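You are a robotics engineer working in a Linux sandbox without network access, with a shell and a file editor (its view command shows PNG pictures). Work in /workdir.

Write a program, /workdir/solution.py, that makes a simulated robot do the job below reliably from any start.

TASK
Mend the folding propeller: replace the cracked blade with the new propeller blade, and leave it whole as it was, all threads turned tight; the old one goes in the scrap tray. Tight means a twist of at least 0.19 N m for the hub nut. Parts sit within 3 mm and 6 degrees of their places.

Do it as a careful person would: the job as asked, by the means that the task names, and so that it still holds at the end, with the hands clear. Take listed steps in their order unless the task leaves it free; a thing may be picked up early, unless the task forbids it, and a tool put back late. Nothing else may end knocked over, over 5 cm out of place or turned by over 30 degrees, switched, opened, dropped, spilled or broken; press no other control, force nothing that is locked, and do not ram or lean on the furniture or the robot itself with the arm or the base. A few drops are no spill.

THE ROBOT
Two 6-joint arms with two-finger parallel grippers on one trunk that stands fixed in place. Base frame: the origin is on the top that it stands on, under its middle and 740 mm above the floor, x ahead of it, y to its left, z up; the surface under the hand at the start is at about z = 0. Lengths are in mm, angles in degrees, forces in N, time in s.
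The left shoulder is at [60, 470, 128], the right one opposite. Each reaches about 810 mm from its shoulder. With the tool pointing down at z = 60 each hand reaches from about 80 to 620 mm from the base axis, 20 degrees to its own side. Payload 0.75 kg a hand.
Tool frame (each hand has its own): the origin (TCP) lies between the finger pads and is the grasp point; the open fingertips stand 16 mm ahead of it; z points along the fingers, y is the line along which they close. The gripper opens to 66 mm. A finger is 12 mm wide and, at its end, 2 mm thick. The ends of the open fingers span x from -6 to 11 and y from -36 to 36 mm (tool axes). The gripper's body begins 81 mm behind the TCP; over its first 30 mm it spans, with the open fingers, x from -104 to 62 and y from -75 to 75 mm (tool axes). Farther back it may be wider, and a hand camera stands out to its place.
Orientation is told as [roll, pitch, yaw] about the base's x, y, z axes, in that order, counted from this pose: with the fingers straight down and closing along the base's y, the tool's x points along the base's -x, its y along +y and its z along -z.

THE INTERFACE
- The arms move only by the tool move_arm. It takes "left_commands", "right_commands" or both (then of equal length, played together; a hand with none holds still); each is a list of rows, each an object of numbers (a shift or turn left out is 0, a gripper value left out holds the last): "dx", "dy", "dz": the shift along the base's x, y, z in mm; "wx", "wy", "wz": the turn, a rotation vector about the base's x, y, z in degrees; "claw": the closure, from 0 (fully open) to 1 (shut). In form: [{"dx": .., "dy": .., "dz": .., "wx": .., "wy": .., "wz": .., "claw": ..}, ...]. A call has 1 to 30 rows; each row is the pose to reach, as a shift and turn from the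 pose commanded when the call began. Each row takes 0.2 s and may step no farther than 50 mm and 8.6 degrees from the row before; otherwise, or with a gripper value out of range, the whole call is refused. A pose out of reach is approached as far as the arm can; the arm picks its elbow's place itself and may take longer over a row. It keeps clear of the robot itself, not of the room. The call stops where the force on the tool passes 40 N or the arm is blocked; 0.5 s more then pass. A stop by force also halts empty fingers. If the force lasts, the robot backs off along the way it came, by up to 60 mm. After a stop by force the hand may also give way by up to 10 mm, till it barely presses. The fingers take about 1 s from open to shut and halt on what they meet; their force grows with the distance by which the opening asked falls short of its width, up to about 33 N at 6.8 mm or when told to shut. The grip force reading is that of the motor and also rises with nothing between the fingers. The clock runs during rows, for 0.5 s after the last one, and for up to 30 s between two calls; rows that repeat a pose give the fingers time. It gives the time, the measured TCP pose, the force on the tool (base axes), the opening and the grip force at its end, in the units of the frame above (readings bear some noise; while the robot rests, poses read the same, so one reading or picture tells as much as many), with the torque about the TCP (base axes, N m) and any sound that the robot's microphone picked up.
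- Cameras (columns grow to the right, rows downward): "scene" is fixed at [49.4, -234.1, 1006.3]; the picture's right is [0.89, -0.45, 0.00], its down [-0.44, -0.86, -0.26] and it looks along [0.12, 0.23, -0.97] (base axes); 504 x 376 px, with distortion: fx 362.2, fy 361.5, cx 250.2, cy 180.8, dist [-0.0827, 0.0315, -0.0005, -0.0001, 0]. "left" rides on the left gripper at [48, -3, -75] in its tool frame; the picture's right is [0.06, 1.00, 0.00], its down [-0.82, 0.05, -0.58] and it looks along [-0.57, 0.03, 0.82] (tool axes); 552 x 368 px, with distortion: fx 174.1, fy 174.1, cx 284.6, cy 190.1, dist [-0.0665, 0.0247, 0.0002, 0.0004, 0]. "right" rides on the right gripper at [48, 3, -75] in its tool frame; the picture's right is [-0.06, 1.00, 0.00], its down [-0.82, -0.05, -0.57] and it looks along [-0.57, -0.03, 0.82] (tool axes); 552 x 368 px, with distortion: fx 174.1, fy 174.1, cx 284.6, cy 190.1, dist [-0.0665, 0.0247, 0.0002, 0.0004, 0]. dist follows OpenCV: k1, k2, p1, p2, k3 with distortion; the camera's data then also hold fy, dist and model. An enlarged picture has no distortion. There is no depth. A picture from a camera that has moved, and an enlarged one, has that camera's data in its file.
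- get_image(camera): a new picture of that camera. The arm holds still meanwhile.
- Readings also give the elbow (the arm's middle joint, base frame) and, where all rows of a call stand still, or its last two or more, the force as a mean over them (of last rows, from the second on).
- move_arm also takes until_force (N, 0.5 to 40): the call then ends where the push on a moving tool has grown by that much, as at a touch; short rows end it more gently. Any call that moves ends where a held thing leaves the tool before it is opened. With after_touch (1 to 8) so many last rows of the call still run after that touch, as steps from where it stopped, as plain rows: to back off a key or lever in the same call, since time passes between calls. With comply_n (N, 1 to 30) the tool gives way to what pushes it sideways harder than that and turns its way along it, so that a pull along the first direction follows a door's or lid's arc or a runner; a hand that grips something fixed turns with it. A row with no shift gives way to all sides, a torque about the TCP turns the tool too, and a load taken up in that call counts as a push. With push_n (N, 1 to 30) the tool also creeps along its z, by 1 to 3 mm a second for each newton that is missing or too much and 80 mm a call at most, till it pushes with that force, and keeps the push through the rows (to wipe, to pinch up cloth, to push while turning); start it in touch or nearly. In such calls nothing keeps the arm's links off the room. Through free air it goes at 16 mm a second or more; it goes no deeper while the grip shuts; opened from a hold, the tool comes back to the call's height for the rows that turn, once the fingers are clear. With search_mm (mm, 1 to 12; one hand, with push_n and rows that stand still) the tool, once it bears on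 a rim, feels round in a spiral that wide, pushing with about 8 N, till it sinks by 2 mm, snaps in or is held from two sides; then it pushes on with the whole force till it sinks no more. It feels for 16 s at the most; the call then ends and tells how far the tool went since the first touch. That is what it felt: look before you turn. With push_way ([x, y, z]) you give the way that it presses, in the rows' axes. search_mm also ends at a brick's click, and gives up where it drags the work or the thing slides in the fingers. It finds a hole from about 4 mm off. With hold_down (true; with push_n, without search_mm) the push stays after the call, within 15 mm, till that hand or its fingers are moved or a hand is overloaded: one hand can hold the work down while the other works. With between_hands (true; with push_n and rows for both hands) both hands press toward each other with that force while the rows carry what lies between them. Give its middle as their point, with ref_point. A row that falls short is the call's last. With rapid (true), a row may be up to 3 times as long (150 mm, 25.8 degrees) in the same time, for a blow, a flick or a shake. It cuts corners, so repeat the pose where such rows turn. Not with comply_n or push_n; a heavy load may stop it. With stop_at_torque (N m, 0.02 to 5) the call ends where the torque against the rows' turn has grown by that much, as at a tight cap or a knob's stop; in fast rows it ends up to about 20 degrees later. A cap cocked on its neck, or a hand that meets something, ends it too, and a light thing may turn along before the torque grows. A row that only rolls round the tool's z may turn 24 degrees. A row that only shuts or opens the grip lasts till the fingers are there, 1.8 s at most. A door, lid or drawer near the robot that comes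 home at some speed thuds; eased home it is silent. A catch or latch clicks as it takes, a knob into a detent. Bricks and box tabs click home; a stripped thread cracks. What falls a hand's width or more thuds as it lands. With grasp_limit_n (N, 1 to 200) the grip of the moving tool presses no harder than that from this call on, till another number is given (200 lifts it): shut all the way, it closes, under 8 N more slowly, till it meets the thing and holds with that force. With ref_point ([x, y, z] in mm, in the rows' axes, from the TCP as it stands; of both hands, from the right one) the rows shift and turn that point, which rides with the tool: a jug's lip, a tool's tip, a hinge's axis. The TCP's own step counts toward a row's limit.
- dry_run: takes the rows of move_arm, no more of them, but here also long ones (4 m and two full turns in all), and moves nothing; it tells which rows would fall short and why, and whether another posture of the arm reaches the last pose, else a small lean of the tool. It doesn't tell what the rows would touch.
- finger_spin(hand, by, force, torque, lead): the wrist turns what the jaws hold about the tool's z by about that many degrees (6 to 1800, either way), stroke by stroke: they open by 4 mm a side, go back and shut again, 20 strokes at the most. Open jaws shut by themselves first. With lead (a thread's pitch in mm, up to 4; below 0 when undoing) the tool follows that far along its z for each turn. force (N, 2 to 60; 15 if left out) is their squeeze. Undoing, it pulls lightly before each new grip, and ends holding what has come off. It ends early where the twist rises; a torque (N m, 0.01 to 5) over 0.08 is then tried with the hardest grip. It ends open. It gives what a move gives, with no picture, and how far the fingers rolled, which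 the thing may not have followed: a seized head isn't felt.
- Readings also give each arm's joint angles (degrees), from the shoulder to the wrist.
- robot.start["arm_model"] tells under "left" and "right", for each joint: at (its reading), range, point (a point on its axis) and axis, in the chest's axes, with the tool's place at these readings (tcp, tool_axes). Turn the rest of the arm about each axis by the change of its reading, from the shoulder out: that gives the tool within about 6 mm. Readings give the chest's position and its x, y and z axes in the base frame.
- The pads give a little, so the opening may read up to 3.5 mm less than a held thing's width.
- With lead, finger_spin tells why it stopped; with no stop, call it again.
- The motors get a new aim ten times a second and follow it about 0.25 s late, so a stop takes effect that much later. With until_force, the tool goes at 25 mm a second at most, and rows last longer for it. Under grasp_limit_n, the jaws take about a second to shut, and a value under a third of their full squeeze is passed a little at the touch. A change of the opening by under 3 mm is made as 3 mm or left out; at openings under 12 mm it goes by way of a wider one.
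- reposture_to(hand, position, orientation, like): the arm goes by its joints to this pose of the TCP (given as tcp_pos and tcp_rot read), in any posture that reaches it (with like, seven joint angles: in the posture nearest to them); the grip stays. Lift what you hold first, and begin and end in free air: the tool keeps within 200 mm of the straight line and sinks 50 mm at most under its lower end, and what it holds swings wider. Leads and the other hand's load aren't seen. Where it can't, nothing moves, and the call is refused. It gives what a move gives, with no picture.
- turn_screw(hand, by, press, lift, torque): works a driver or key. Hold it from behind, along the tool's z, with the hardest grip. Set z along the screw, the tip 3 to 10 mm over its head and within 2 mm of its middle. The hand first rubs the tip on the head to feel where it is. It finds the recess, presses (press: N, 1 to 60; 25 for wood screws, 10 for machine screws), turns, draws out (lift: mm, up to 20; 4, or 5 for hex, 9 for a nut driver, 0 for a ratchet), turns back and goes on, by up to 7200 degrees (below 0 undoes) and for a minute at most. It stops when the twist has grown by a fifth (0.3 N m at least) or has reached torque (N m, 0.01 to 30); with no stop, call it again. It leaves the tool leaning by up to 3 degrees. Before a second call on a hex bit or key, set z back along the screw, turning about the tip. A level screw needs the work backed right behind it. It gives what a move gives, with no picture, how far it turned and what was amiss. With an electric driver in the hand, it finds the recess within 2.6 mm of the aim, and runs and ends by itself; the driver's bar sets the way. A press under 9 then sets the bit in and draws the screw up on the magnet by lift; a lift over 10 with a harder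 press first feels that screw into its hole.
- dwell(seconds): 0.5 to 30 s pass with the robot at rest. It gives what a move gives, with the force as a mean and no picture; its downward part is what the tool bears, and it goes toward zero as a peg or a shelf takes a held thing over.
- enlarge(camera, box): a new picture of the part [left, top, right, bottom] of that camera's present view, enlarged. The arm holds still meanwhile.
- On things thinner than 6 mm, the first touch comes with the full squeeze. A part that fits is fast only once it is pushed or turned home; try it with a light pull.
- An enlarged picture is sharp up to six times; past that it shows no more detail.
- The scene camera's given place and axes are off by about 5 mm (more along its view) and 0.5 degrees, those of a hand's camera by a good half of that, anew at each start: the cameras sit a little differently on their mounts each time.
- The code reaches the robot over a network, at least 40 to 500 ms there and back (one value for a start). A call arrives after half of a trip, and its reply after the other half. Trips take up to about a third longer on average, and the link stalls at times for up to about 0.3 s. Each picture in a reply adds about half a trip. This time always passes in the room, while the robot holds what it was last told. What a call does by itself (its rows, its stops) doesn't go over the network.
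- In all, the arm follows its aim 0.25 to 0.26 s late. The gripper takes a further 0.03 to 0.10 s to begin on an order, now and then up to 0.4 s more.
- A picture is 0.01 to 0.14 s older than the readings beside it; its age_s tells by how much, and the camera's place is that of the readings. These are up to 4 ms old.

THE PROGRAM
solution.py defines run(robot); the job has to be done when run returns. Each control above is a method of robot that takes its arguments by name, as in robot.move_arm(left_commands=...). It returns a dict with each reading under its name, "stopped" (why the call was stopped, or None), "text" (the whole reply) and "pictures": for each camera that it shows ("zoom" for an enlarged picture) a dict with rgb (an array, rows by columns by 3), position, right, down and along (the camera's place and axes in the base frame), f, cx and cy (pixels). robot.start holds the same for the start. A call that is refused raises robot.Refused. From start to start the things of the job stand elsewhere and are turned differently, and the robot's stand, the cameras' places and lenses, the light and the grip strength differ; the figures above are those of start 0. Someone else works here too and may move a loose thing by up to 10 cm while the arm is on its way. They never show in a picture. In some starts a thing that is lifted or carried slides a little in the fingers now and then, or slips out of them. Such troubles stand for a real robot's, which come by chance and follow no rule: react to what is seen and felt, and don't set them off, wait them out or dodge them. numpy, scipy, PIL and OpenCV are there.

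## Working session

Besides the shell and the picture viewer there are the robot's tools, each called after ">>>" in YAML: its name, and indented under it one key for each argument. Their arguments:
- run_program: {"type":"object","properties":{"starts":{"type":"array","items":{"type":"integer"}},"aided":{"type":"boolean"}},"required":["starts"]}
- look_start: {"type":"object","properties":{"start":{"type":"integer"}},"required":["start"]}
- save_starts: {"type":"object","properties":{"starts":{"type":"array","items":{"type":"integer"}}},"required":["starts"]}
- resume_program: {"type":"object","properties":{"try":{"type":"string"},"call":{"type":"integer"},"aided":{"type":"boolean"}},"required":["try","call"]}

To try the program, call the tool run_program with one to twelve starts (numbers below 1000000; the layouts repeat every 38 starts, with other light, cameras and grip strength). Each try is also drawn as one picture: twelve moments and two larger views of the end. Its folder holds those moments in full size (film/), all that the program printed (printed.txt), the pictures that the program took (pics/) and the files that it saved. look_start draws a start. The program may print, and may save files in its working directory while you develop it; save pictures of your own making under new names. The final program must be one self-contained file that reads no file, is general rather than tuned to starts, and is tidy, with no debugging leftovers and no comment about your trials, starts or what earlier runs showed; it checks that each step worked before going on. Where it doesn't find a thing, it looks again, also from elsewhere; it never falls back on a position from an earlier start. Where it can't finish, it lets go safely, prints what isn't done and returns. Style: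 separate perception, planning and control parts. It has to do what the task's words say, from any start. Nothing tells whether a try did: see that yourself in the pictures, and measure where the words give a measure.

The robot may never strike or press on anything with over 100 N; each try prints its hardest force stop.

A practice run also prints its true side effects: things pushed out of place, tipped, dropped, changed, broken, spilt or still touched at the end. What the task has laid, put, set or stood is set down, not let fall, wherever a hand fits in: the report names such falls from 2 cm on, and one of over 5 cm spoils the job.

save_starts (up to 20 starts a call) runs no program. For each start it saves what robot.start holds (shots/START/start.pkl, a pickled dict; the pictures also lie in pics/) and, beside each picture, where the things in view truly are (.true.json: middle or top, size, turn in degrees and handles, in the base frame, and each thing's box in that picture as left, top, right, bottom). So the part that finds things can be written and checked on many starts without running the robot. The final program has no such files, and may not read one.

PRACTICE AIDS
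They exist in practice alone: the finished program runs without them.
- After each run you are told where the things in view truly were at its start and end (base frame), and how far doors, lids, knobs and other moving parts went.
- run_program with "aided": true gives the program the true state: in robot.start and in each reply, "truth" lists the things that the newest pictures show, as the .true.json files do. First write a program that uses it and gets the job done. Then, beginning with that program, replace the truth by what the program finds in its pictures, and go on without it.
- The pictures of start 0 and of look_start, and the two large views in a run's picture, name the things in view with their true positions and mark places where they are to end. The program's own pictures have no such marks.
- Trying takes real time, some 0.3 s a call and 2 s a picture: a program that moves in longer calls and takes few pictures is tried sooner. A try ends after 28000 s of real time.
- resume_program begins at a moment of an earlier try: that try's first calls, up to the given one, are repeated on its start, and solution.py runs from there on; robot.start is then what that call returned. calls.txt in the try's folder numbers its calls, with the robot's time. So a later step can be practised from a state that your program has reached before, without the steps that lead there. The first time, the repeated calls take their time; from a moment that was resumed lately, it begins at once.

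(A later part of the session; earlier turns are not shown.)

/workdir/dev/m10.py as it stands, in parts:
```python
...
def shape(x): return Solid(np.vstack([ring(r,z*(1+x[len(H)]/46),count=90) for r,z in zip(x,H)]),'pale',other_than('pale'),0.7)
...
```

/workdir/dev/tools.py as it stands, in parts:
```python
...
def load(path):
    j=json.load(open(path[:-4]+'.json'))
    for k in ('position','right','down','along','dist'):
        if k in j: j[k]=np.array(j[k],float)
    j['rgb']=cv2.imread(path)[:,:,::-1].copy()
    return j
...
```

>>> run_program:
  starts: [46,84,94,96,97,98,100,101,102,103,104,122]
  aided: true

```text
start 46: the program ran to its end; ended at 655 s after 450 calls; force stops 0; side effects: none; picture: runs/037_start46/film.png
truly, at the start (base frame, mm): propeller blade middle [102.0, 305.0, 28.0], turned 17.0 degrees; propeller blade middle [115.0, 103.0, 49.0], turned 90.0 degrees; clamp bar middle [115.0, 0.0, 57.0], turned -90.0 degrees; spinner middle [115.0, 0.0, 85.0], turned -90.0 degrees; cracked blade middle [115.0, -103.0, 49.0], turned -90.0 degrees; scrap tray top [231.0, 6.0, 4.0], turned -167.0 degrees; field case middle [470.0, -430.0, 38.0], turned -90.0 degrees; blade rest middle [101.0, 304.0, 12.0], turned -73.0 degrees; parts bin middle [450.0, 340.0, 30.0], turned -90.0 degrees; leaflet middle [452.0, 7.0, 133.0], turned -81.0 degrees; scrap tray middle [231.0, 6.0, 14.0], turned -167.0 degrees; parts bin middle [450.0, 510.0, 30.0], turned -90.0 degrees
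truly, at the end (base frame, mm): propeller blade middle [115.0, -102.0, 49.0], turned -90.0 degrees; propeller blade middle [115.0, 103.0, 49.0], turned 90.0 degrees; clamp bar middle [115.0, 0.0, 57.0], turned -90.0 degrees; spinner middle [115.0, 0.0, 85.0], turned -90.0 degrees; cracked blade middle [233.0, 1.0, 8.0], turned -76.0 degrees; scrap tray top [231.0, 5.0, 4.0], turned -167.0 degrees; field case middle [470.0, -430.0, 38.0], turned -90.0 degrees; parts bin middle [450.0, 510.0, 30.0], turned -90.0 degrees; parts bin middle [450.0, 340.0, 30.0], turned -90.0 degrees; blade rest middle [101.0, 304.0, 12.0], turned -73.0 degrees
The propeller is mended.

start 84: the program ran to its end; ended at 560 s after 419 calls; force stops 0; side effects: none; picture: runs/037_start84/film.png
truly, at the start (base frame, mm): propeller blade middle [102.0, 305.0, 28.0], turned 17.0 degrees; propeller blade middle [115.0, 103.0, 49.0], turned 90.0 degrees; clamp bar middle [115.0, 0.0, 57.0], turned -90.0 degrees; spinner middle [115.0, 0.0, 85.0], turned -90.0 degrees; cracked blade middle [115.0, -103.0, 49.0], turned -90.0 degrees; scrap tray top [231.0, 6.0, 4.0], turned -167.0 degrees; field case middle [470.0, -430.0, 38.0], turned -90.0 degrees; parts bin middle [450.0, 340.0, 30.0], turned -90.0 degrees; parts bin middle [450.0, 510.0, 30.0], turned -90.0 degrees; blade rest middle [101.0, 304.0, 12.0], turned -73.0 degrees; leaflet middle [452.0, 7.0, 133.0], turned -81.0 degrees; scrap tray middle [231.0, 6.0, 14.0], turned -167.0 degrees
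truly, at the end (base frame, mm): propeller blade middle [115.0, -103.0, 49.0], turned -90.0 degrees; propeller blade middle [115.0, 103.0, 49.0], turned 90.0 degrees; clamp bar middle [116.0, 0.0, 57.0], turned -90.0 degrees; spinner middle [115.0, 0.0, 85.0], turned -89.0 degrees; cracked blade middle [230.0, 0.0, 8.0], turned -77.0 degrees; scrap tray top [231.0, 6.0, 4.0], turned -167.0 degrees; field case middle [470.0, -430.0, 38.0], turned -90.0 degrees; parts bin middle [450.0, 510.0, 30.0], turned -90.0 degrees; parts bin middle [455.0, 340.0, 30.0], turned -89.0 degrees; blade rest middle [101.0, 304.0, 12.0], turned -73.0 degrees
Could not start the hub nut: the hub nut is not where it was.
The propeller is mended.

start 94: the program ran to its end; ended at 566 s after 383 calls; force stops 0; side effects: none; picture: runs/037_start94/film.png
truly, at the start (base frame, mm): propeller blade middle [308.0, 436.0, 28.0], turned 13.0 degrees; propeller blade middle [215.0, 203.0, 49.0], turned 90.0 degrees; clamp bar middle [215.0, 100.0, 57.0], turned -90.0 degrees; spinner middle [215.0, 100.0, 85.0], turned -90.0 degrees; cracked blade middle [215.0, -3.0, 49.0], turned -90.0 degrees; scrap tray top [213.0, -131.0, 4.0], turned -114.0 degrees; field case middle [570.0, -330.0, 38.0], turned -90.0 degrees; blade rest middle [306.0, 435.0, 12.0], turned -77.0 degrees; leaflet middle [476.0, 96.0, 133.0], turned -83.0 degrees; scrap tray middle [213.0, -131.0, 14.0], turned -114.0 degrees
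truly, at the end (base frame, mm): propeller blade middle [215.0, -3.0, 49.0], turned -90.0 degrees; propeller blade middle [215.0, 203.0, 49.0], turned 90.0 degrees; clamp bar middle [215.0, 100.0, 57.0], turned -90.0 degrees; spinner middle [215.0, 100.0, 85.0], turned -90.0 degrees; cracked blade middle [212.0, -130.0, 8.0], turned -24.0 degrees; scrap tray top [213.0, -131.0, 4.0], turned -114.0 degrees; blade rest middle [306.0, 435.0, 12.0], turned -77.0 degrees; parts bin middle [550.0, 440.0, 30.0], turned -90.0 degrees; field case middle [570.0, -330.0, 38.0], turned -90.0 degrees; parts bin middle [550.0, 610.0, 30.0], turned -90.0 degrees; scrap tray middle [213.0, -131.0, 14.0], turned -114.0 degrees; leaflet middle [476.0, 96.0, 133.0], turned -83.0 degrees
The propeller is mended.

start 96: the program ran to its end; ended at 740 s after 470 calls; force stops 0; side effects: none; picture: runs/037_start96/film.png
truly, at the start (base frame, mm): propeller blade middle [187.0, 342.0, 28.0], turned 17.0 degrees; propeller blade middle [215.0, 153.0, 49.0], turned 90.0 degrees; clamp bar middle [215.0, 50.0, 57.0], turned -90.0 degrees; spinner middle [215.0, 50.0, 85.0], turned -90.0 degrees; cracked blade middle [215.0, -53.0, 49.0], turned -90.0 degrees; scrap tray top [219.0, -286.0, 4.0], turned -105.0 degrees; leaflet middle [468.0, 44.0, 133.0], turned -104.0 degrees; parts bin middle [550.0, 390.0, 30.0], turned -90.0 degrees; blade rest middle [185.0, 342.0, 12.0], turned -73.0 degrees; scrap tray middle [219.0, -286.0, 14.0], turned -105.0 degrees; parts bin middle [550.0, 560.0, 30.0], turned -90.0 degrees; copper link middle [-20.0, -150.0, 8.0], turned -90.0 degrees
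truly, at the end (base frame, mm): propeller blade middle [215.0, -52.0, 49.0], turned -90.0 degrees; propeller blade middle [215.0, 153.0, 49.0], turned 90.0 degrees; clamp bar middle [215.0, 50.0, 57.0], turned -90.0 degrees; spinner middle [215.0, 50.0, 85.0], turned -91.0 degrees; cracked blade middle [223.0, -280.0, 8.0], turned -15.0 degrees; scrap tray top [219.0, -286.0, 4.0], turned -105.0 degrees; blade rest middle [185.0, 342.0, 12.0], turned -73.0 degrees; parts bin middle [550.0, 390.0, 30.0], turned -90.0 degrees; parts bin middle [550.0, 560.0, 30.0], turned -90.0 degrees; scrap tray middle [219.0, -286.0, 14.0], turned -105.0 degrees; field case middle [570.0, -380.0, 38.0], turned -90.0 degrees
Could not fit the clamp bar: the left arm did not get there: stopped in row 5 (left hand): the held thing left the tool; the commanded pose is now the measured one.
The propeller is mended.

start 97: the program ran to its end; ended at 594 s after 426 calls; force stops 0; side effects: none; picture: runs/037_start97/film.png
truly, at the start (base frame, mm): propeller blade middle [201.0, 331.0, 28.0], turned 24.0 degrees; propeller blade middle [165.0, 103.0, 49.0], turned 90.0 degrees; clamp bar middle [165.0, 0.0, 57.0], turned -90.0 degrees; spinner middle [165.0, 0.0, 85.0], turned -90.0 degrees; cracked blade middle [165.0, -103.0, 49.0], turned -90.0 degrees; scrap tray top [169.0, -260.0, 4.0], turned -78.0 degrees; leaflet middle [434.0, 3.0, 133.0], turned -82.0 degrees; scrap tray middle [169.0, -260.0, 14.0], turned -78.0 degrees; blade rest middle [199.0, 331.0, 12.0], turned -66.0 degrees; parts bin middle [500.0, 340.0, 30.0], turned -90.0 degrees; field case middle [520.0, -430.0, 38.0], turned -90.0 degrees
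truly, at the end (base frame, mm): propeller blade middle [165.0, -103.0, 49.0], turned -90.0 degrees; propeller blade middle [165.0, 103.0, 49.0], turned 90.0 degrees; clamp bar middle [166.0, 0.0, 57.0], turned -90.0 degrees; spinner middle [165.0, 0.0, 85.0], turned -46.0 degrees; cracked blade middle [169.0, -261.0, 8.0], turned -169.0 degrees; scrap tray top [170.0, -260.0, 4.0], turned -78.0 degrees; field case middle [520.0, -430.0, 38.0], turned -90.0 degrees; parts bin middle [500.0, 510.0, 30.0], turned -90.0 degrees; parts bin middle [500.0, 340.0, 30.0], turned -90.0 degrees; blade rest middle [199.0, 331.0, 12.0], turned -66.0 degrees; scrap tray middle [170.0, -260.0, 14.0], turned -78.0 degrees
The propeller is mended.

start 98: the program ran to its end; ended at 598 s after 439 calls; force stops 0; side effects: none; picture: runs/037_start98/film.png
truly, at the start (base frame, mm): propeller blade middle [167.0, 231.0, 28.0], turned -15.0 degrees; propeller blade middle [215.0, 53.0, 49.0], turned 90.0 degrees; clamp bar middle [215.0, -50.0, 57.0], turned -90.0 degrees; spinner middle [215.0, -50.0, 85.0], turned -90.0 degrees; cracked blade middle [215.0, -153.0, 49.0], turned -90.0 degrees; scrap tray top [295.0, -371.0, 4.0], turned -61.0 degrees; leaflet middle [574.0, -17.0, 133.0], turned -101.0 degrees; scrap tray middle [295.0, -371.0, 14.0], turned -61.0 degrees; blade rest middle [165.0, 232.0, 12.0], turned -105.0 degrees; parts bin middle [550.0, 290.0, 30.0], turned -90.0 degrees; copper link middle [-20.0, -250.0, 8.0], turned -90.0 degrees
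truly, at the end (base frame, mm): propeller blade middle [215.0, -153.0, 49.0], turned -90.0 degrees; propeller blade middle [215.0, 53.0, 49.0], turned 90.0 degrees; clamp bar middle [215.0, -50.0, 57.0], turned -90.0 degrees; hub nut middle [215.0, -50.0, 69.0], turned -31.0 degrees; spinner middle [215.0, -50.0, 85.0], turned -68.0 degrees; cracked blade middle [293.0, -368.0, 8.0], turned -151.0 degrees; scrap tray top [295.0, -371.0, 4.0], turned -61.0 degrees; scrap tray middle [295.0, -371.0, 14.0], turned -61.0 degrees; field case middle [570.0, -480.0, 38.0], turned -90.0 degrees; parts bin middle [550.0, 460.0, 30.0], turned -90.0 degrees; parts bin middle [550.0, 290.0, 30.0], turned -90.0 degrees; blade rest middle [165.0, 232.0, 12.0], turned -105.0 degrees
The propeller is mended.

start 100: the program ran to its end; ended at 629 s after 404 calls; force stops 0; side effects: none; picture: runs/037_start100/film.png
truly, at the start (base frame, mm): propeller blade middle [227.0, 340.0, 28.0], turned 38.0 degrees; propeller blade middle [215.0, 153.0, 49.0], turned 90.0 degrees; clamp bar middle [215.0, 50.0, 57.0], turned -90.0 degrees; spinner middle [215.0, 50.0, 85.0], turned -90.0 degrees; cracked blade middle [215.0, -53.0, 49.0], turned -90.0 degrees; scrap tray top [202.0, -266.0, 4.0], turned -118.0 degrees; blade rest middle [225.0, 339.0, 12.0], turned -52.0 degrees; parts bin middle [550.0, 390.0, 30.0], turned -90.0 degrees; leaflet middle [554.0, 74.0, 133.0], turned -80.0 degrees; scrap tray middle [202.0, -266.0, 14.0], turned -118.0 degrees; parts bin middle [550.0, 560.0, 30.0], turned -90.0 degrees; copper link middle [-20.0, -150.0, 8.0], turned -90.0 degrees
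truly, at the end (base frame, mm): propeller blade middle [215.0, -53.0, 49.0], turned -90.0 degrees; propeller blade middle [215.0, 153.0, 49.0], turned 90.0 degrees; clamp bar middle [215.0, 50.0, 57.0], turned -90.0 degrees; spinner middle [215.0, 50.0, 85.0], turned -90.0 degrees; cracked blade middle [201.0, -266.0, 8.0], turned -29.0 degrees; scrap tray top [202.0, -265.0, 4.0], turned -119.0 degrees; blade rest middle [225.0, 339.0, 12.0], turned -52.0 degrees; field case middle [570.0, -380.0, 38.0], turned -90.0 degrees; parts bin middle [550.0, 390.0, 30.0], turned -90.0 degrees; parts bin middle [550.0, 560.0, 30.0], turned -90.0 degrees; scrap tray middle [202.0, -265.0, 14.0], turned -119.0 degrees
The propeller is mended.

start 101: the program ran to its end; ended at 667 s after 500 calls; force stops 0; side effects: none; picture: runs/037_start101/film.png
truly, at the start (base frame, mm): propeller blade middle [163.0, 308.0, 28.0], turned 24.0 degrees; propeller blade middle [215.0, 103.0, 49.0], turned 90.0 degrees; clamp bar middle [215.0, 0.0, 57.0], turned -90.0 degrees; spinner middle [215.0, 0.0, 85.0], turned -90.0 degrees; cracked blade middle [215.0, -103.0, 49.0], turned -90.0 degrees; scrap tray top [202.0, -215.0, 4.0], turned -97.0 degrees; scrap tray middle [202.0, -215.0, 14.0], turned -97.0 degrees; leaflet middle [558.0, 12.0, 133.0], turned -100.0 degrees; blade rest middle [161.0, 308.0, 12.0], turned -66.0 degrees; parts bin middle [550.0, 340.0, 30.0], turned -90.0 degrees; copper link middle [-20.0, -200.0, 8.0], turned -90.0 degrees
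truly, at the end (base frame, mm): propeller blade middle [215.0, -103.0, 49.0], turned -90.0 degrees; propeller blade middle [215.0, 102.0, 49.0], turned 90.0 degrees; clamp bar middle [215.0, 0.0, 57.0], turned -90.0 degrees; spinner middle [215.0, 0.0, 85.0], turned -90.0 degrees; cracked blade middle [205.0, -210.0, 8.0], turned -7.0 degrees; scrap tray top [202.0, -215.0, 4.0], turned -97.0 degrees; field case middle [570.0, -430.0, 38.0], turned -90.0 degrees; parts bin middle [550.0, 510.0, 30.0], turned -90.0 degrees; blade rest middle [161.0, 308.0, 12.0], turned -66.0 degrees; parts bin middle [550.0, 340.0, 30.0], turned -90.0 degrees; scrap tray middle [202.0, -215.0, 14.0], turned -97.0 degrees
The propeller is mended.

start 102: the program ran to its end; ended at 582 s after 411 calls; force stops 0; side effects: none; picture: runs/037_start102/film.png
truly, at the start (base frame, mm): propeller blade middle [247.0, 288.0, 28.0], turned 3.0 degrees; propeller blade middle [215.0, 153.0, 49.0], turned 90.0 degrees; clamp bar middle [215.0, 50.0, 57.0], turned -90.0 degrees; spinner middle [215.0, 50.0, 85.0], turned -90.0 degrees; cracked blade middle [215.0, -53.0, 49.0], turned -90.0 degrees; scrap tray top [305.0, -289.0, 4.0], turned -84.0 degrees; leaflet middle [514.0, 40.0, 133.0], turned -83.0 degrees; blade rest middle [245.0, 288.0, 12.0], turned -87.0 degrees; scrap tray middle [305.0, -289.0, 14.0], turned -84.0 degrees; parts bin middle [550.0, 390.0, 30.0], turned -90.0 degrees; field case middle [570.0, -380.0, 38.0], turned -90.0 degrees; copper link middle [-20.0, -150.0, 8.0], turned -90.0 degrees
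truly, at the end (base frame, mm): propeller blade middle [215.0, -53.0, 49.0], turned -90.0 degrees; propeller blade middle [215.0, 153.0, 49.0], turned 90.0 degrees; clamp bar middle [215.0, 50.0, 57.0], turned -90.0 degrees; spinner middle [215.0, 50.0, 85.0], turned -90.0 degrees; cracked blade middle [305.0, -286.0, 8.0], turned 6.0 degrees; scrap tray top [306.0, -289.0, 4.0], turned -84.0 degrees; scrap tray middle [306.0, -289.0, 14.0], turned -84.0 degrees; blade rest middle [245.0, 288.0, 12.0], turned -87.0 degrees; parts bin middle [550.0, 390.0, 30.0], turned -90.0 degrees; field case middle [570.0, -380.0, 38.0], turned -90.0 degrees; parts bin middle [550.0, 560.0, 30.0], turned -90.0 degrees
The propeller is mended.

start 103: the program ran to its end; ended at 624 s after 442 calls; force stops 0; side effects: none; picture: runs/037_start103/film.png
truly, at the start (base frame, mm): propeller blade middle [277.0, 382.0, 28.0], turned 5.0 degrees; propeller blade middle [215.0, 153.0, 49.0], turned 90.0 degrees; clamp bar middle [215.0, 50.0, 57.0], turned -90.0 degrees; spinner middle [215.0, 50.0, 85.0], turned -90.0 degrees; cracked blade middle [215.0, -53.0, 49.0], turned -90.0 degrees; scrap tray top [305.0, -270.0, 4.0], turned -82.0 degrees; leaflet middle [431.0, 50.0, 133.0], turned -102.0 degrees; blade rest middle [275.0, 382.0, 12.0], turned -85.0 degrees; scrap tray middle [305.0, -270.0, 14.0], turned -82.0 degrees; parts bin middle [550.0, 390.0, 30.0], turned -90.0 degrees; field case middle [570.0, -380.0, 38.0], turned -90.0 degrees; copper link middle [-20.0, -150.0, 8.0], turned -90.0 degrees; parts bin middle [550.0, 560.0, 30.0], turned -90.0 degrees
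truly, at the end (base frame, mm): propeller blade middle [215.0, -53.0, 49.0], turned -90.0 degrees; propeller blade middle [215.0, 153.0, 49.0], turned 90.0 degrees; clamp bar middle [216.0, 50.0, 57.0], turned -90.0 degrees; spinner middle [215.0, 50.0, 85.0], turned -90.0 degrees; cracked blade middle [304.0, -268.0, 8.0], turned 8.0 degrees; scrap tray top [305.0, -270.0, 4.0], turned -82.0 degrees; blade rest middle [275.0, 382.0, 12.0], turned -85.0 degrees; scrap tray middle [305.0, -270.0, 14.0], turned -82.0 degrees; parts bin middle [550.0, 390.0, 30.0], turned -90.0 degrees; parts bin middle [550.0, 560.0, 30.0], turned -90.0 degrees; field case middle [570.0, -380.0, 38.0], turned -90.0 degrees
The propeller is mended.

start 104: the program ran to its end; ended at 792 s after 461 calls; force stops 0; side effects: none; picture: runs/037_start104/film.png
truly, at the start (base frame, mm): propeller blade middle [263.0, 398.0, 28.0], turned -18.0 degrees; propeller blade middle [215.0, 203.0, 49.0], turned 90.0 degrees; clamp bar middle [215.0, 100.0, 57.0], turned -90.0 degrees; spinner middle [215.0, 100.0, 85.0], turned -90.0 degrees; cracked blade middle [215.0, -3.0, 49.0], turned -90.0 degrees; scrap tray top [195.0, -254.0, 4.0], turned -64.0 degrees; field case middle [570.0, -330.0, 38.0], turned -90.0 degrees; scrap tray middle [195.0, -254.0, 14.0], turned -64.0 degrees; blade rest middle [261.0, 399.0, 12.0], turned -108.0 degrees; leaflet middle [403.0, 84.0, 133.0], turned -85.0 degrees; parts bin middle [550.0, 440.0, 30.0], turned -90.0 degrees
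truly, at the end (base frame, mm): propeller blade middle [215.0, -3.0, 49.0], turned -90.0 degrees; propeller blade middle [215.0, 203.0, 49.0], turned 90.0 degrees; clamp bar middle [215.0, 100.0, 57.0], turned -90.0 degrees; spinner middle [215.0, 100.0, 85.0], turned -90.0 degrees; cracked blade middle [194.0, -257.0, 8.0], turned -154.0 degrees; scrap tray top [195.0, -254.0, 4.0], turned -64.0 degrees; blade rest middle [261.0, 399.0, 12.0], turned -108.0 degrees; parts bin middle [550.0, 440.0, 30.0], turned -90.0 degrees; scrap tray middle [195.0, -254.0, 14.0], turned -64.0 degrees; field case middle [570.0, -330.0, 38.0], turned -90.0 degrees; parts bin middle [550.0, 610.0, 30.0], turned -90.0 degrees; leaflet middle [403.0, 84.0, 133.0], turned -85.0 degrees
Could not fit the new blade: the left arm did not get there: stopped in row 1 (left hand): the held thing left the tool; the commanded pose is now the measured one.
The propeller is mended.

start 122: the program ran to its end; ended at 688 s after 411 calls; force stops 0; side effects: none; picture: runs/037_start122/film.png
truly, at the start (base frame, mm): propeller blade middle [102.0, 305.0, 28.0], turned 17.0 degrees; propeller blade middle [115.0, 103.0, 49.0], turned 90.0 degrees; clamp bar middle [115.0, 0.0, 57.0], turned -90.0 degrees; spinner middle [115.0, 0.0, 85.0], turned -90.0 degrees; cracked blade middle [115.0, -103.0, 49.0], turned -90.0 degrees; scrap tray top [231.0, 6.0, 4.0], turned -167.0 degrees; field case middle [470.0, -430.0, 38.0], turned -90.0 degrees; parts bin middle [450.0, 340.0, 30.0], turned -90.0 degrees; blade rest middle [101.0, 304.0, 12.0], turned -73.0 degrees; parts bin middle [450.0, 510.0, 30.0], turned -90.0 degrees; leaflet middle [452.0, 7.0, 133.0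], turned -81.0 degrees; scrap tray middle [231.0, 6.0, 14.0], turned -167.0 degrees
truly, at the end (base frame, mm): propeller blade middle [115.0, -103.0, 49.0], turned -90.0 degrees; propeller blade middle [115.0, 103.0, 49.0], turned 90.0 degrees; clamp bar middle [115.0, 0.0, 57.0], turned -90.0 degrees; spinner middle [115.0, 0.0, 85.0], turned -90.0 degrees; cracked blade middle [230.0, -2.0, 8.0], turned -77.0 degrees; scrap tray top [231.0, 6.0, 4.0], turned -167.0 degrees; field case middle [470.0, -430.0, 38.0], turned -90.0 degrees; parts bin middle [450.0, 510.0, 30.0], turned -90.0 degrees; parts bin middle [450.0, 340.0, 30.0], turned -90.0 degrees; blade rest middle [101.0, 304.0, 12.0], turned -73.0 degrees
The propeller is mended.
```

```bash
cd /workdir/dev; cat > /tmp/t.py <<'EOF'
exec(open('/workdir/dev/lib.py').read())
d='/workdir/runs/037_start84'
R=pickle.load(open(d+'/rec.pkl','rb')); last=None
for i,(n,kw,r) in enumerate(R):
    for t in r.get('truth') or []:
        if t['name']=='parts bin' and 'centre' in t and t['centre'][1]<400:
            if t['centre']!=last: print(i,n,r.get('time'),t, 'last seen at',seen if last else None)
            last=t['centre']; seen=i
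EOF
python3 /tmp/t.py; grep -n 'parking\|grip \|=====\|TROUBLE' /workdir/runs/037_start84/log.txt | cut -c1-170
```

```text
0 start 0.0 {'name': 'parts bin', 'centre': [450.0, 340.0, 30.0], 'size': [130.0, 230.0, 60.0], 'yaw': -90.0, 'tilt': 0, 'foot_top_z': [0.0, 60.0]} last seen at None
283 move_arm 380.1 {'name': 'parts bin', 'centre': [452.0, 340.0, 30.0], 'size': [130.0, 230.0, 60.0], 'yaw': -90.0, 'tilt': 0, 'foot_top_z': [0.0, 60.0]} last seen at 282
284 move_arm 381.7 {'name': 'parts bin', 'centre': [455.0, 341.0, 30.0], 'size': [130.0, 230.0, 60.0], 'yaw': -89.0, 'tilt': 0, 'foot_top_z': [0.0, 60.0]} last seen at 283
285 move_arm 382.5 {'name': 'parts bin', 'centre': [455.0, 340.0, 30.0], 'size': [130.0, 230.0, 60.0], 'yaw': -89.0, 'tilt': 0, 'foot_top_z': [0.0, 60.0]} last seen at 284
1:#0 ===== look the propeller over 0.00
18:#35 ===== take the spinner off 37.00
19:#35 grip spinner left [ 2.5  0.  26.   0.   0.   0. ] [111.16  -0.76  62.     0.     0.   -90.25] 15.00
29:#51 parking spinner [ 90.   180.     0.     0.     0.   -90.08] [201.95 178.84] 14.21
33:#59 ===== take the hub nut off 65.50
34:#59 grip hub nut left [ 1.   0.  19.5  0.   0.   0. ] [111.16  -0.76  62.     0.     0.   -90.25] 15.00
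71:#108 parking hub nut [165.   220.     0.     0.     0.   -89.72] [277.13 218.51] 13.91
75:#116 ===== take the clamp bar off 169.40
76:#116 grip clamp bar left [ 3.  0. 18.  0.  0.  0.] [111.16  -0.76  53.     0.     0.   -90.25] 15.00
84:#133 parking clamp bar [-90.   160.     0.     0.     0.   -89.83] [ 21.87 159.64] 70.17
88:#141 ===== put the cracked blade in the scrap tray 200.50
90:#143 grip cracked blade left [20.5  0.  17.5  0.   0.   0. ] [111.05 -26.76  45.     0.     0.   -90.25] 0.00
106:#175 ===== fit the new blade 244.90
133:#180 grip new blade left [20.5  0.  17.5  0.   0.   0. ] [ 24.59 281.16  18.58  -0.22  -1.58  17.62] 20.00
172:#223 ===== keep the good blade in its place 312.50
173:#223 ===== fit the clamp bar 312.50
174:#223 grip clamp bar left [ 3.  0. 18.  0.  0.  0.] [ 20.81 161.55  -0.6   -0.15   0.13 -90.17] 0.00
201:#261 ===== start the hub nut 351.60
202:#261 grip hub nut left [ 1.   0.  19.5  0.   0.   0. ] [277.82 218.05   0.72   0.38  -0.14 -90.25] 0.00
207:#268 TROUBLE the hub nut is not where it was 361.00
223:#275 grip hub nut left [ 1.   0.  19.5  0.   0.   0. ] [290.44 278.03  -0.41   0.03  -0.03 -90.25] 0.00
254:#312 ===== turn the hub nut tight 408.70
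288:#379 ===== press the spinner on 516.20
289:#379 grip spinner left [ 2.5  0.  26.   0.   0.   0. ] [203.5  179.98  -0.41   0.4    0.11 -90.25] 0.00
327:#418 ===== end 553.30
```

```bash
cd /workdir; python3 - <<'EOF'
import cv2,numpy as np,glob
ims=[]
for s in (84,97,104):
    im=cv2.imread(f'runs/037_start{s}/room.png',0); n=im.shape[0]
    b,d=im[:,:n],im[:,n:]
    c=np.dstack([np.where(d>0,np.maximum(d,90),0),np.where(b>0,np.maximum(b,60),0),np.where(d>0,np.maximum(d,90),0)]).astype(np.uint8)
    c=cv2.resize(c,None,fx=2.5,fy=2.5,interpolation=cv2.INTER_NEAREST)
    if s==84: cv2.circle(c,(int((278+480)/2),int((290-230+480)/2)),6,(0,255,255),-1)
    ims.append(c[::-1,::-1])
cv2.imwrite('/tmp/m.png',np.hstack(ims))
EOF
ls runs/037_start84/v27*.png runs/037_start84/v28*.png
```

```text
runs/037_start84/v275_find.png
runs/037_start84/v278_find.png
runs/037_start84/v282_close.png
runs/037_start84/v289_load.png
```

View /tmp/m.png

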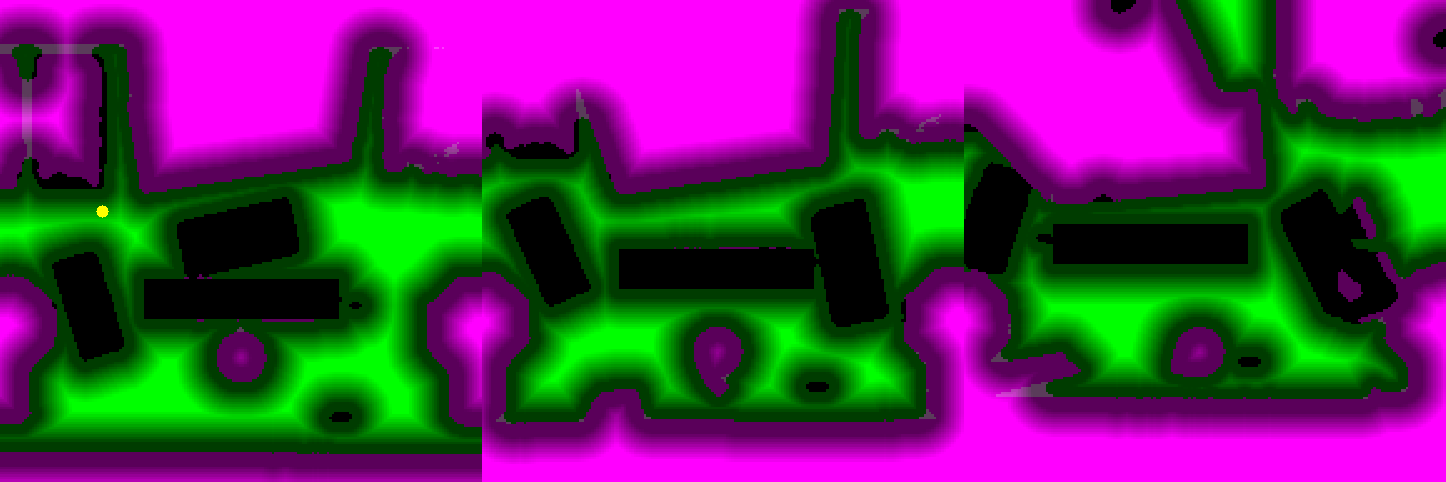

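>>> run_program:
  starts: [105,106,107,108,109,110,111,112,113,114,115,116]
  aided: true

```text
start 105: the program ran to its end; ended at 611 s after 429 calls; force stops 0; side effects: none; picture: runs/038_start105/film.png
truly, at the start (base frame, mm): propeller blade middle [146.0, 313.0, 28.0], turned 16.0 degrees; propeller blade middle [165.0, 153.0, 49.0], turned 90.0 degrees; clamp bar middle [165.0, 50.0, 57.0], turned -90.0 degrees; spinner middle [165.0, 50.0, 85.0], turned -90.0 degrees; cracked blade middle [165.0, -53.0, 49.0], turned -90.0 degrees; scrap tray top [245.0, -279.0, 4.0], turned -115.0 degrees; leaflet middle [514.0, 61.0, 133.0], turned -79.0 degrees; parts bin middle [500.0, 390.0, 30.0], turned -90.0 degrees; blade rest middle [145.0, 313.0, 12.0], turned -74.0 degrees; scrap tray middle [245.0, -279.0, 14.0], turned -115.0 degrees; parts bin middle [500.0, 560.0, 30.0], turned -90.0 degrees
truly, at the end (base frame, mm): propeller blade middle [165.0, -53.0, 49.0], turned -90.0 degrees; propeller blade middle [165.0, 153.0, 49.0], turned 90.0 degrees; clamp bar middle [165.0, 49.0, 57.0], turned -90.0 degrees; spinner middle [165.0, 50.0, 85.0], turned -90.0 degrees; cracked blade middle [242.0, -279.0, 8.0], turned -25.0 degrees; scrap tray top [245.0, -279.0, 4.0], turned -115.0 degrees; field case middle [520.0, -380.0, 38.0], turned -90.0 degrees; parts bin middle [500.0, 390.0, 30.0], turned -90.0 degrees; parts bin middle [500.0, 560.0, 30.0], turned -90.0 degrees; scrap tray middle [245.0, -279.0, 14.0], turned -115.0 degrees; blade rest middle [145.0, 313.0, 12.0], turned -74.0 degrees
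The propeller is mended.

start 106: the program ran to its end; ended at 680 s after 468 calls; force stops 0; side effects: none; picture: runs/038_start106/film.png
truly, at the start (base frame, mm): propeller blade middle [135.0, 251.0, 28.0], turned -5.0 degrees; propeller blade middle [165.0, 103.0, 49.0], turned 90.0 degrees; clamp bar middle [165.0, 0.0, 57.0], turned -90.0 degrees; spinner middle [165.0, 0.0, 85.0], turned -90.0 degrees; cracked blade middle [165.0, -103.0, 49.0], turned -90.0 degrees; scrap tray top [185.0, -233.0, 4.0], turned -71.0 degrees; leaflet middle [460.0, -9.0, 133.0], turned -91.0 degrees; scrap tray middle [185.0, -233.0, 14.0], turned -71.0 degrees; blade rest middle [133.0, 251.0, 12.0], turned -95.0 degrees; parts bin middle [500.0, 340.0, 30.0], turned -90.0 degrees; field case middle [520.0, -430.0, 38.0], turned -90.0 degrees
truly, at the end (base frame, mm): propeller blade middle [165.0, -103.0, 49.0], turned -90.0 degrees; propeller blade middle [165.0, 103.0, 49.0], turned 90.0 degrees; clamp bar middle [165.0, 0.0, 57.0], turned -90.0 degrees; spinner middle [165.0, 0.0, 85.0], turned -90.0 degrees; cracked blade middle [183.0, -229.0, 8.0], turned -161.0 degrees; scrap tray top [185.0, -233.0, 4.0], turned -71.0 degrees; field case middle [520.0, -430.0, 38.0], turned -90.0 degrees; parts bin middle [500.0, 510.0, 30.0], turned -90.0 degrees; parts bin middle [500.0, 340.0, 30.0], turned -90.0 degrees; scrap tray middle [185.0, -233.0, 14.0], turned -71.0 degrees; blade rest middle [133.0, 251.0, 12.0], turned -95.0 degrees
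The propeller is mended.

start 107: the program ran to its end; ended at 686 s after 410 calls; force stops 0; side effects: none; picture: runs/038_start107/film.png
truly, at the start (base frame, mm): propeller blade middle [300.0, 375.0, 28.0], turned -26.0 degrees; propeller blade middle [215.0, 153.0, 49.0], turned 90.0 degrees; clamp bar middle [215.0, 50.0, 57.0], turned -90.0 degrees; spinner middle [215.0, 50.0, 85.0], turned -90.0 degrees; cracked blade middle [215.0, -53.0, 49.0], turned -90.0 degrees; scrap tray top [249.0, -296.0, 4.0], turned -98.0 degrees; leaflet middle [427.0, 45.0, 133.0], turned -86.0 degrees; blade rest middle [298.0, 375.0, 12.0], turned -116.0 degrees; scrap tray middle [249.0, -296.0, 14.0], turned -98.0 degrees; parts bin middle [550.0, 390.0, 30.0], turned -90.0 degrees; field case middle [570.0, -380.0, 38.0], turned -90.0 degrees; parts bin middle [550.0, 560.0, 30.0], turned -90.0 degrees; copper link middle [-20.0, -150.0, 8.0], turned -90.0 degrees
truly, at the end (base frame, mm): propeller blade middle [215.0, -53.0, 49.0], turned -90.0 degrees; propeller blade middle [215.0, 153.0, 49.0], turned 90.0 degrees; clamp bar middle [215.0, 50.0, 57.0], turned -90.0 degrees; spinner middle [215.0, 50.0, 85.0], turned -91.0 degrees; cracked blade middle [255.0, -290.0, 8.0], turned -9.0 degrees; scrap tray top [249.0, -296.0, 4.0], turned -98.0 degrees; blade rest middle [298.0, 375.0, 12.0], turned -116.0 degrees; scrap tray middle [249.0, -296.0, 14.0], turned -98.0 degrees; field case middle [570.0, -380.0, 38.0], turned -90.0 degrees; parts bin middle [550.0, 390.0, 30.0], turned -90.0 degrees; parts bin middle [550.0, 560.0, 30.0], turned -90.0 degrees
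The propeller is mended.

start 108: the program ran to its end; ended at 645 s after 426 calls; force stops 0; side effects: none; picture: runs/038_start108/film.png
truly, at the start (base frame, mm): propeller blade middle [277.0, 405.0, 28.0], turned 14.0 degrees; propeller blade middle [215.0, 203.0, 49.0], turned 90.0 degrees; clamp bar middle [215.0, 100.0, 57.0], turned -90.0 degrees; spinner middle [215.0, 100.0, 85.0], turned -90.0 degrees; cracked blade middle [215.0, -3.0, 49.0], turned -90.0 degrees; scrap tray top [196.0, -214.0, 4.0], turned -118.0 degrees; field case middle [570.0, -330.0, 38.0], turned -90.0 degrees; blade rest middle [275.0, 405.0, 12.0], turned -76.0 degrees; parts bin middle [550.0, 440.0, 30.0], turned -90.0 degrees; scrap tray middle [196.0, -214.0, 14.0], turned -118.0 degrees; leaflet middle [525.0, 127.0, 133.0], turned -92.0 degrees; parts bin middle [550.0, 610.0, 30.0], turned -90.0 degrees
truly, at the end (base frame, mm): propeller blade middle [215.0, -3.0, 49.0], turned -90.0 degrees; propeller blade middle [215.0, 202.0, 49.0], turned 90.0 degrees; clamp bar middle [215.0, 100.0, 57.0], turned -91.0 degrees; spinner middle [215.0, 100.0, 85.0], turned -91.0 degrees; cracked blade middle [195.0, -211.0, 8.0], turned -28.0 degrees; scrap tray top [196.0, -213.0, 4.0], turned -118.0 degrees; blade rest middle [275.0, 405.0, 12.0], turned -76.0 degrees; parts bin middle [550.0, 440.0, 30.0], turned -90.0 degrees; parts bin middle [550.0, 610.0, 30.0], turned -90.0 degrees; field case middle [570.0, -330.0, 38.0], turned -90.0 degrees; scrap tray middle [196.0, -213.0, 14.0], turned -118.0 degrees; leaflet middle [525.0, 127.0, 133.0], turned -92.0 degrees
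The propeller is mended.

start 109: the program ran to its end; ended at 570 s after 430 calls; force stops 0; side effects: none; picture: runs/038_start109/film.png
truly, at the start (base frame, mm): propeller blade middle [197.0, 270.0, 28.0], turned 34.0 degrees; propeller blade middle [215.0, 53.0, 49.0], turned 90.0 degrees; clamp bar middle [215.0, -50.0, 57.0], turned -90.0 degrees; spinner middle [215.0, -50.0, 85.0], turned -90.0 degrees; cracked blade middle [215.0, -153.0, 49.0], turned -90.0 degrees; scrap tray top [272.0, -392.0, 4.0], turned -120.0 degrees; leaflet middle [460.0, -38.0, 133.0], turned -88.0 degrees; scrap tray middle [272.0, -392.0, 14.0], turned -120.0 degrees; blade rest middle [195.0, 269.0, 12.0], turned -56.0 degrees; field case middle [570.0, -480.0, 38.0], turned -90.0 degrees; parts bin middle [550.0, 290.0, 30.0], turned -90.0 degrees; copper link middle [-20.0, -250.0, 8.0], turned -90.0 degrees
truly, at the end (base frame, mm): propeller blade middle [215.0, -153.0, 49.0], turned -90.0 degrees; propeller blade middle [215.0, 53.0, 49.0], turned 90.0 degrees; clamp bar middle [216.0, -51.0, 57.0], turned -90.0 degrees; hub nut middle [215.0, -50.0, 69.0], turned 158.0 degrees; spinner middle [215.0, -50.0, 85.0], turned -90.0 degrees; cracked blade middle [280.0, -389.0, 8.0], turned -30.0 degrees; scrap tray top [272.0, -392.0, 4.0], turned -120.0 degrees; scrap tray middle [272.0, -392.0, 14.0], turned -120.0 degrees; parts bin middle [550.0, 460.0, 30.0], turned -90.0 degrees; field case middle [570.0, -480.0, 38.0], turned -90.0 degrees; blade rest middle [195.0, 269.0, 12.0], turned -56.0 degrees; parts bin middle [550.0, 290.0, 30.0], turned -90.0 degrees
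The propeller is mended.

start 110: the program ran to its end; ended at 609 s after 427 calls; force stops 0; side effects: none; picture: runs/038_start110/film.png
truly, at the start (base frame, mm): propeller blade middle [241.0, 245.0, 28.0], turned -23.0 degrees; propeller blade middle [215.0, 53.0, 49.0], turned 90.0 degrees; clamp bar middle [215.0, -50.0, 57.0], turned -90.0 degrees; spinner middle [215.0, -50.0, 85.0], turned -90.0 degrees; cracked blade middle [215.0, -153.0, 49.0], turned -90.0 degrees; scrap tray top [297.0, -372.0, 4.0], turned -82.0 degrees; scrap tray middle [297.0, -372.0, 14.0], turned -82.0 degrees; leaflet middle [545.0, -57.0, 133.0], turned -80.0 degrees; blade rest middle [240.0, 245.0, 12.0], turned -113.0 degrees; parts bin middle [550.0, 290.0, 30.0], turned -90.0 degrees; field case middle [570.0, -480.0, 38.0], turned -90.0 degrees; copper link middle [-20.0, -250.0, 8.0], turned -90.0 degrees
truly, at the end (base frame, mm): propeller blade middle [215.0, -153.0, 49.0], turned -90.0 degrees; propeller blade middle [215.0, 53.0, 49.0], turned 90.0 degrees; clamp bar middle [216.0, -50.0, 57.0], turned -90.0 degrees; hub nut middle [215.0, -50.0, 69.0], turned -63.0 degrees; spinner middle [215.0, -50.0, 85.0], turned -90.0 degrees; cracked blade middle [296.0, -370.0, 8.0], turned -172.0 degrees; scrap tray top [297.0, -372.0, 4.0], turned -82.0 degrees; scrap tray middle [297.0, -372.0, 14.0], turned -82.0 degrees; field case middle [570.0, -480.0, 38.0], turned -90.0 degrees; parts bin middle [550.0, 460.0, 30.0], turned -90.0 degrees; blade rest middle [240.0, 245.0, 12.0], turned -113.0 degrees; parts bin middle [550.0, 290.0, 30.0], turned -90.0 degrees
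The propeller is mended.

start 111: the program ran to its end; ended at 712 s after 474 calls; force stops 0; side effects: none; picture: runs/038_start111/film.png
truly, at the start (base frame, mm): propeller blade middle [277.0, 416.0, 28.0], turned 8.0 degrees; propeller blade middle [215.0, 203.0, 49.0], turned 90.0 degrees; clamp bar middle [215.0, 100.0, 57.0], turned -90.0 degrees; spinner middle [215.0, 100.0, 85.0], turned -90.0 degrees; cracked blade middle [215.0, -3.0, 49.0], turned -90.0 degrees; scrap tray top [313.0, -246.0, 4.0], turned -110.0 degrees; field case middle [570.0, -330.0, 38.0], turned -90.0 degrees; blade rest middle [275.0, 416.0, 12.0], turned -82.0 degrees; scrap tray middle [313.0, -246.0, 14.0], turned -110.0 degrees; parts bin middle [550.0, 440.0, 30.0], turned -90.0 degrees; leaflet middle [560.0, 94.0, 133.0], turned -102.0 degrees; parts bin middle [550.0, 610.0, 30.0], turned -90.0 degrees
truly, at the end (base frame, mm): propeller blade middle [215.0, -3.0, 49.0], turned -90.0 degrees; propeller blade middle [215.0, 203.0, 49.0], turned 90.0 degrees; clamp bar middle [215.0, 100.0, 57.0], turned -91.0 degrees; spinner middle [215.0, 100.0, 85.0], turned -90.0 degrees; cracked blade middle [311.0, -245.0, 8.0], turned -21.0 degrees; scrap tray top [313.0, -246.0, 4.0], turned -110.0 degrees; blade rest middle [275.0, 416.0, 12.0], turned -82.0 degrees; parts bin middle [550.0, 440.0, 30.0], turned -90.0 degrees; scrap tray middle [313.0, -246.0, 14.0], turned -110.0 degrees; parts bin middle [550.0, 610.0, 30.0], turned -90.0 degrees; field case middle [570.0, -330.0, 38.0], turned -90.0 degrees
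Could not fit the new blade: the left arm did not get there: stopped in row 5 (left hand): the held thing left the tool; the commanded pose is now the measured one.
The propeller is mended.

start 112: the program ran to its end; ended at 781 s after 511 calls; force stops 0; side effects: none; picture: runs/038_start112/film.png
truly, at the start (base frame, mm): propeller blade middle [279.0, 344.0, 28.0], turned -37.0 degrees; propeller blade middle [215.0, 153.0, 49.0], turned 90.0 degrees; clamp bar middle [215.0, 50.0, 57.0], turned -90.0 degrees; spinner middle [215.0, 50.0, 85.0], turned -90.0 degrees; cracked blade middle [215.0, -53.0, 49.0], turned -90.0 degrees; scrap tray top [188.0, -273.0, 4.0], turned -94.0 degrees; blade rest middle [278.0, 345.0, 12.0], turned -127.0 degrees; leaflet middle [571.0, 92.0, 133.0], turned -90.0 degrees; parts bin middle [550.0, 390.0, 30.0], turned -90.0 degrees; scrap tray middle [188.0, -273.0, 14.0], turned -94.0 degrees; copper link middle [-20.0, -150.0, 8.0], turned -90.0 degrees; parts bin middle [550.0, 560.0, 30.0], turned -90.0 degrees
truly, at the end (base frame, mm): propeller blade middle [215.0, -52.0, 49.0], turned -90.0 degrees; propeller blade middle [215.0, 153.0, 49.0], turned 90.0 degrees; clamp bar middle [215.0, 49.0, 57.0], turned -90.0 degrees; spinner middle [215.0, 50.0, 85.0], turned -90.0 degrees; cracked blade middle [190.0, -268.0, 8.0], turned 174.0 degrees; scrap tray top [188.0, -273.0, 4.0], turned -94.0 degrees; blade rest middle [278.0, 345.0, 12.0], turned -127.0 degrees; field case middle [570.0, -380.0, 38.0], turned -90.0 degrees; parts bin middle [550.0, 390.0, 30.0], turned -90.0 degrees; parts bin middle [550.0, 560.0, 30.0], turned -90.0 degrees; scrap tray middle [188.0, -273.0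, 14.0], turned -94.0 degrees
Could not start the hub nut: the hub nut is not where it was.
The propeller is mended.

start 113: the program ran to its end; ended at 578 s after 428 calls; force stops 0; side effects: none; picture: runs/038_start113/film.png
truly, at the start (base frame, mm): propeller blade middle [250.0, 349.0, 28.0], turned 16.0 degrees; propeller blade middle [215.0, 153.0, 49.0], turned 90.0 degrees; clamp bar middle [215.0, 50.0, 57.0], turned -90.0 degrees; spinner middle [215.0, 50.0, 85.0], turned -90.0 degrees; cracked blade middle [215.0, -53.0, 49.0], turned -90.0 degrees; scrap tray top [308.0, -267.0, 4.0], turned -98.0 degrees; blade rest middle [248.0, 348.0, 12.0], turned -74.0 degrees; leaflet middle [508.0, 74.0, 133.0], turned -88.0 degrees; scrap tray middle [308.0, -267.0, 14.0], turned -98.0 degrees; parts bin middle [550.0, 390.0, 30.0], turned -90.0 degrees; field case middle [570.0, -380.0, 38.0], turned -90.0 degrees; copper link middle [-20.0, -150.0, 8.0], turned -90.0 degrees; parts bin middle [550.0, 560.0, 30.0], turned -90.0 degrees
truly, at the end (base frame, mm): propeller blade middle [215.0, -53.0, 49.0], turned -90.0 degrees; propeller blade middle [215.0, 153.0, 49.0], turned 90.0 degrees; clamp bar middle [215.0, 50.0, 57.0], turned -90.0 degrees; spinner middle [215.0, 50.0, 85.0], turned -90.0 degrees; cracked blade middle [310.0, -265.0, 8.0], turned -8.0 degrees; scrap tray top [308.0, -267.0, 4.0], turned -98.0 degrees; blade rest middle [248.0, 348.0, 12.0], turned -74.0 degrees; scrap tray middle [308.0, -267.0, 14.0], turned -98.0 degrees; field case middle [570.0, -380.0, 38.0], turned -90.0 degrees; parts bin middle [550.0, 560.0, 30.0], turned -90.0 degrees; parts bin middle [550.0, 390.0, 30.0],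 turned -90.0 degrees
Could not fit the new blade: the left arm did not get there: stopped in row 1 (left hand): the held thing left the tool; the commanded pose is now the measured one.
The propeller is mended.

start 114: the program ran to its end; ended at 555 s after 421 calls; force stops 0; side effects: none; picture: runs/038_start114/film.png
truly, at the start (base frame, mm): propeller blade middle [175.0, 293.0, 28.0], turned 37.0 degrees; propeller blade middle [215.0, 53.0, 49.0], turned 90.0 degrees; clamp bar middle [215.0, -50.0, 57.0], turned -90.0 degrees; spinner middle [215.0, -50.0, 85.0], turned -90.0 degrees; cracked blade middle [215.0, -153.0, 49.0], turned -90.0 degrees; scrap tray top [170.0, -275.0, 4.0], turned -95.0 degrees; scrap tray middle [170.0, -275.0, 14.0], turned -95.0 degrees; leaflet middle [545.0, -91.0, 133.0], turned -92.0 degrees; blade rest middle [173.0, 292.0, 12.0], turned -53.0 degrees; parts bin middle [550.0, 290.0, 30.0], turned -90.0 degrees; field case middle [570.0, -480.0, 38.0], turned -90.0 degrees
truly, at the end (base frame, mm): propeller blade middle [215.0, -153.0, 49.0], turned -90.0 degrees; propeller blade middle [215.0, 53.0, 49.0], turned 90.0 degrees; clamp bar middle [215.0, -50.0, 57.0], turned -90.0 degrees; hub nut middle [215.0, -50.0, 69.0], turned 11.0 degrees; spinner middle [215.0, -50.0, 85.0], turned -74.0 degrees; cracked blade middle [170.0, -274.0, 8.0], turned 174.0 degrees; scrap tray top [170.0, -275.0, 4.0], turned -95.0 degrees; field case middle [570.0, -480.0, 38.0], turned -90.0 degrees; parts bin middle [550.0, 460.0, 30.0], turned -90.0 degrees; scrap tray middle [170.0, -275.0, 14.0], turned -95.0 degrees; blade rest middle [173.0, 292.0, 12.0], turned -53.0 degrees; parts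 bin middle [550.0, 290.0, 30.0], turned -90.0 degrees
The propeller is mended.

start 115: the program ran to its end; ended at 580 s after 461 calls; force stops 0; side effects: none; picture: runs/038_start115/film.png
truly, at the start (base frame, mm): propeller blade middle [172.0, 288.0, 28.0], turned 32.0 degrees; propeller blade middle [165.0, 103.0, 49.0], turned 90.0 degrees; clamp bar middle [165.0, 0.0, 57.0], turned -90.0 degrees; spinner middle [165.0, 0.0, 85.0], turned -90.0 degrees; cracked blade middle [165.0, -103.0, 49.0], turned -90.0 degrees; scrap tray top [130.0, -250.0, 4.0], turned -111.0 degrees; leaflet middle [482.0, -15.0, 133.0], turned -94.0 degrees; scrap tray middle [130.0, -250.0, 14.0], turned -111.0 degrees; blade rest middle [170.0, 288.0, 12.0], turned -58.0 degrees; field case middle [520.0, -430.0, 38.0], turned -90.0 degrees; parts bin middle [500.0, 340.0, 30.0], turned -90.0 degrees
truly, at the end (base frame, mm): propeller blade middle [165.0, -103.0, 49.0], turned -90.0 degrees; propeller blade middle [165.0, 103.0, 49.0], turned 90.0 degrees; clamp bar middle [165.0, 0.0, 57.0], turned -91.0 degrees; spinner middle [165.0, 0.0, 85.0], turned -90.0 degrees; cracked blade middle [130.0, -248.0, 8.0], turned -21.0 degrees; scrap tray top [130.0, -250.0, 4.0], turned -111.0 degrees; parts bin middle [500.0, 510.0, 30.0], turned -90.0 degrees; field case middle [520.0, -430.0, 38.0], turned -90.0 degrees; parts bin middle [500.0, 340.0, 30.0], turned -90.0 degrees; blade rest middle [170.0, 288.0, 12.0], turned -58.0 degrees; scrap tray middle [130.0, -250.0, 14.0], turned -111.0 degrees
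The propeller is mended.

start 116: the program ran to its end; ended at 603 s after 427 calls; force stops 0; side effects: none; picture: runs/038_start116/film.png
truly, at the start (base frame, mm): propeller blade middle [115.0, 266.0, 28.0], turned 25.0 degrees; propeller blade middle [165.0, 103.0, 49.0], turned 90.0 degrees; clamp bar middle [165.0, 0.0, 57.0], turned -90.0 degrees; spinner middle [165.0, 0.0, 85.0], turned -90.0 degrees; cracked blade middle [165.0, -103.0, 49.0], turned -90.0 degrees; scrap tray top [143.0, -276.0, 4.0], turned -93.0 degrees; leaflet middle [516.0, -18.0, 133.0], turned -99.0 degrees; blade rest middle [113.0, 265.0, 12.0], turned -65.0 degrees; parts bin middle [500.0, 340.0, 30.0], turned -90.0 degrees; scrap tray middle [143.0, -276.0, 14.0], turned -93.0 degrees
truly, at the end (base frame, mm): propeller blade middle [165.0, -102.0, 49.0], turned -90.0 degrees; propeller blade middle [165.0, 103.0, 49.0], turned 90.0 degrees; clamp bar middle [165.0, 0.0, 57.0], turned -90.0 degrees; spinner middle [165.0, 0.0, 85.0], turned -90.0 degrees; cracked blade middle [142.0, -275.0, 8.0], turned 177.0 degrees; scrap tray top [143.0, -276.0, 4.0], turned -93.0 degrees; field case middle [520.0, -430.0, 38.0], turned -90.0 degrees; parts bin middle [500.0, 510.0, 30.0], turned -90.0 degrees; parts bin middle [500.0, 340.0, 30.0], turned -90.0 degrees; scrap tray middle [143.0, -276.0, 14.0], turned -93.0 degrees; blade rest middle [113.0, 265.0, 12.0], turned -65.0 degrees
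Could not start the hub nut: the hub nut is not where it was.
The propeller is mended.
```

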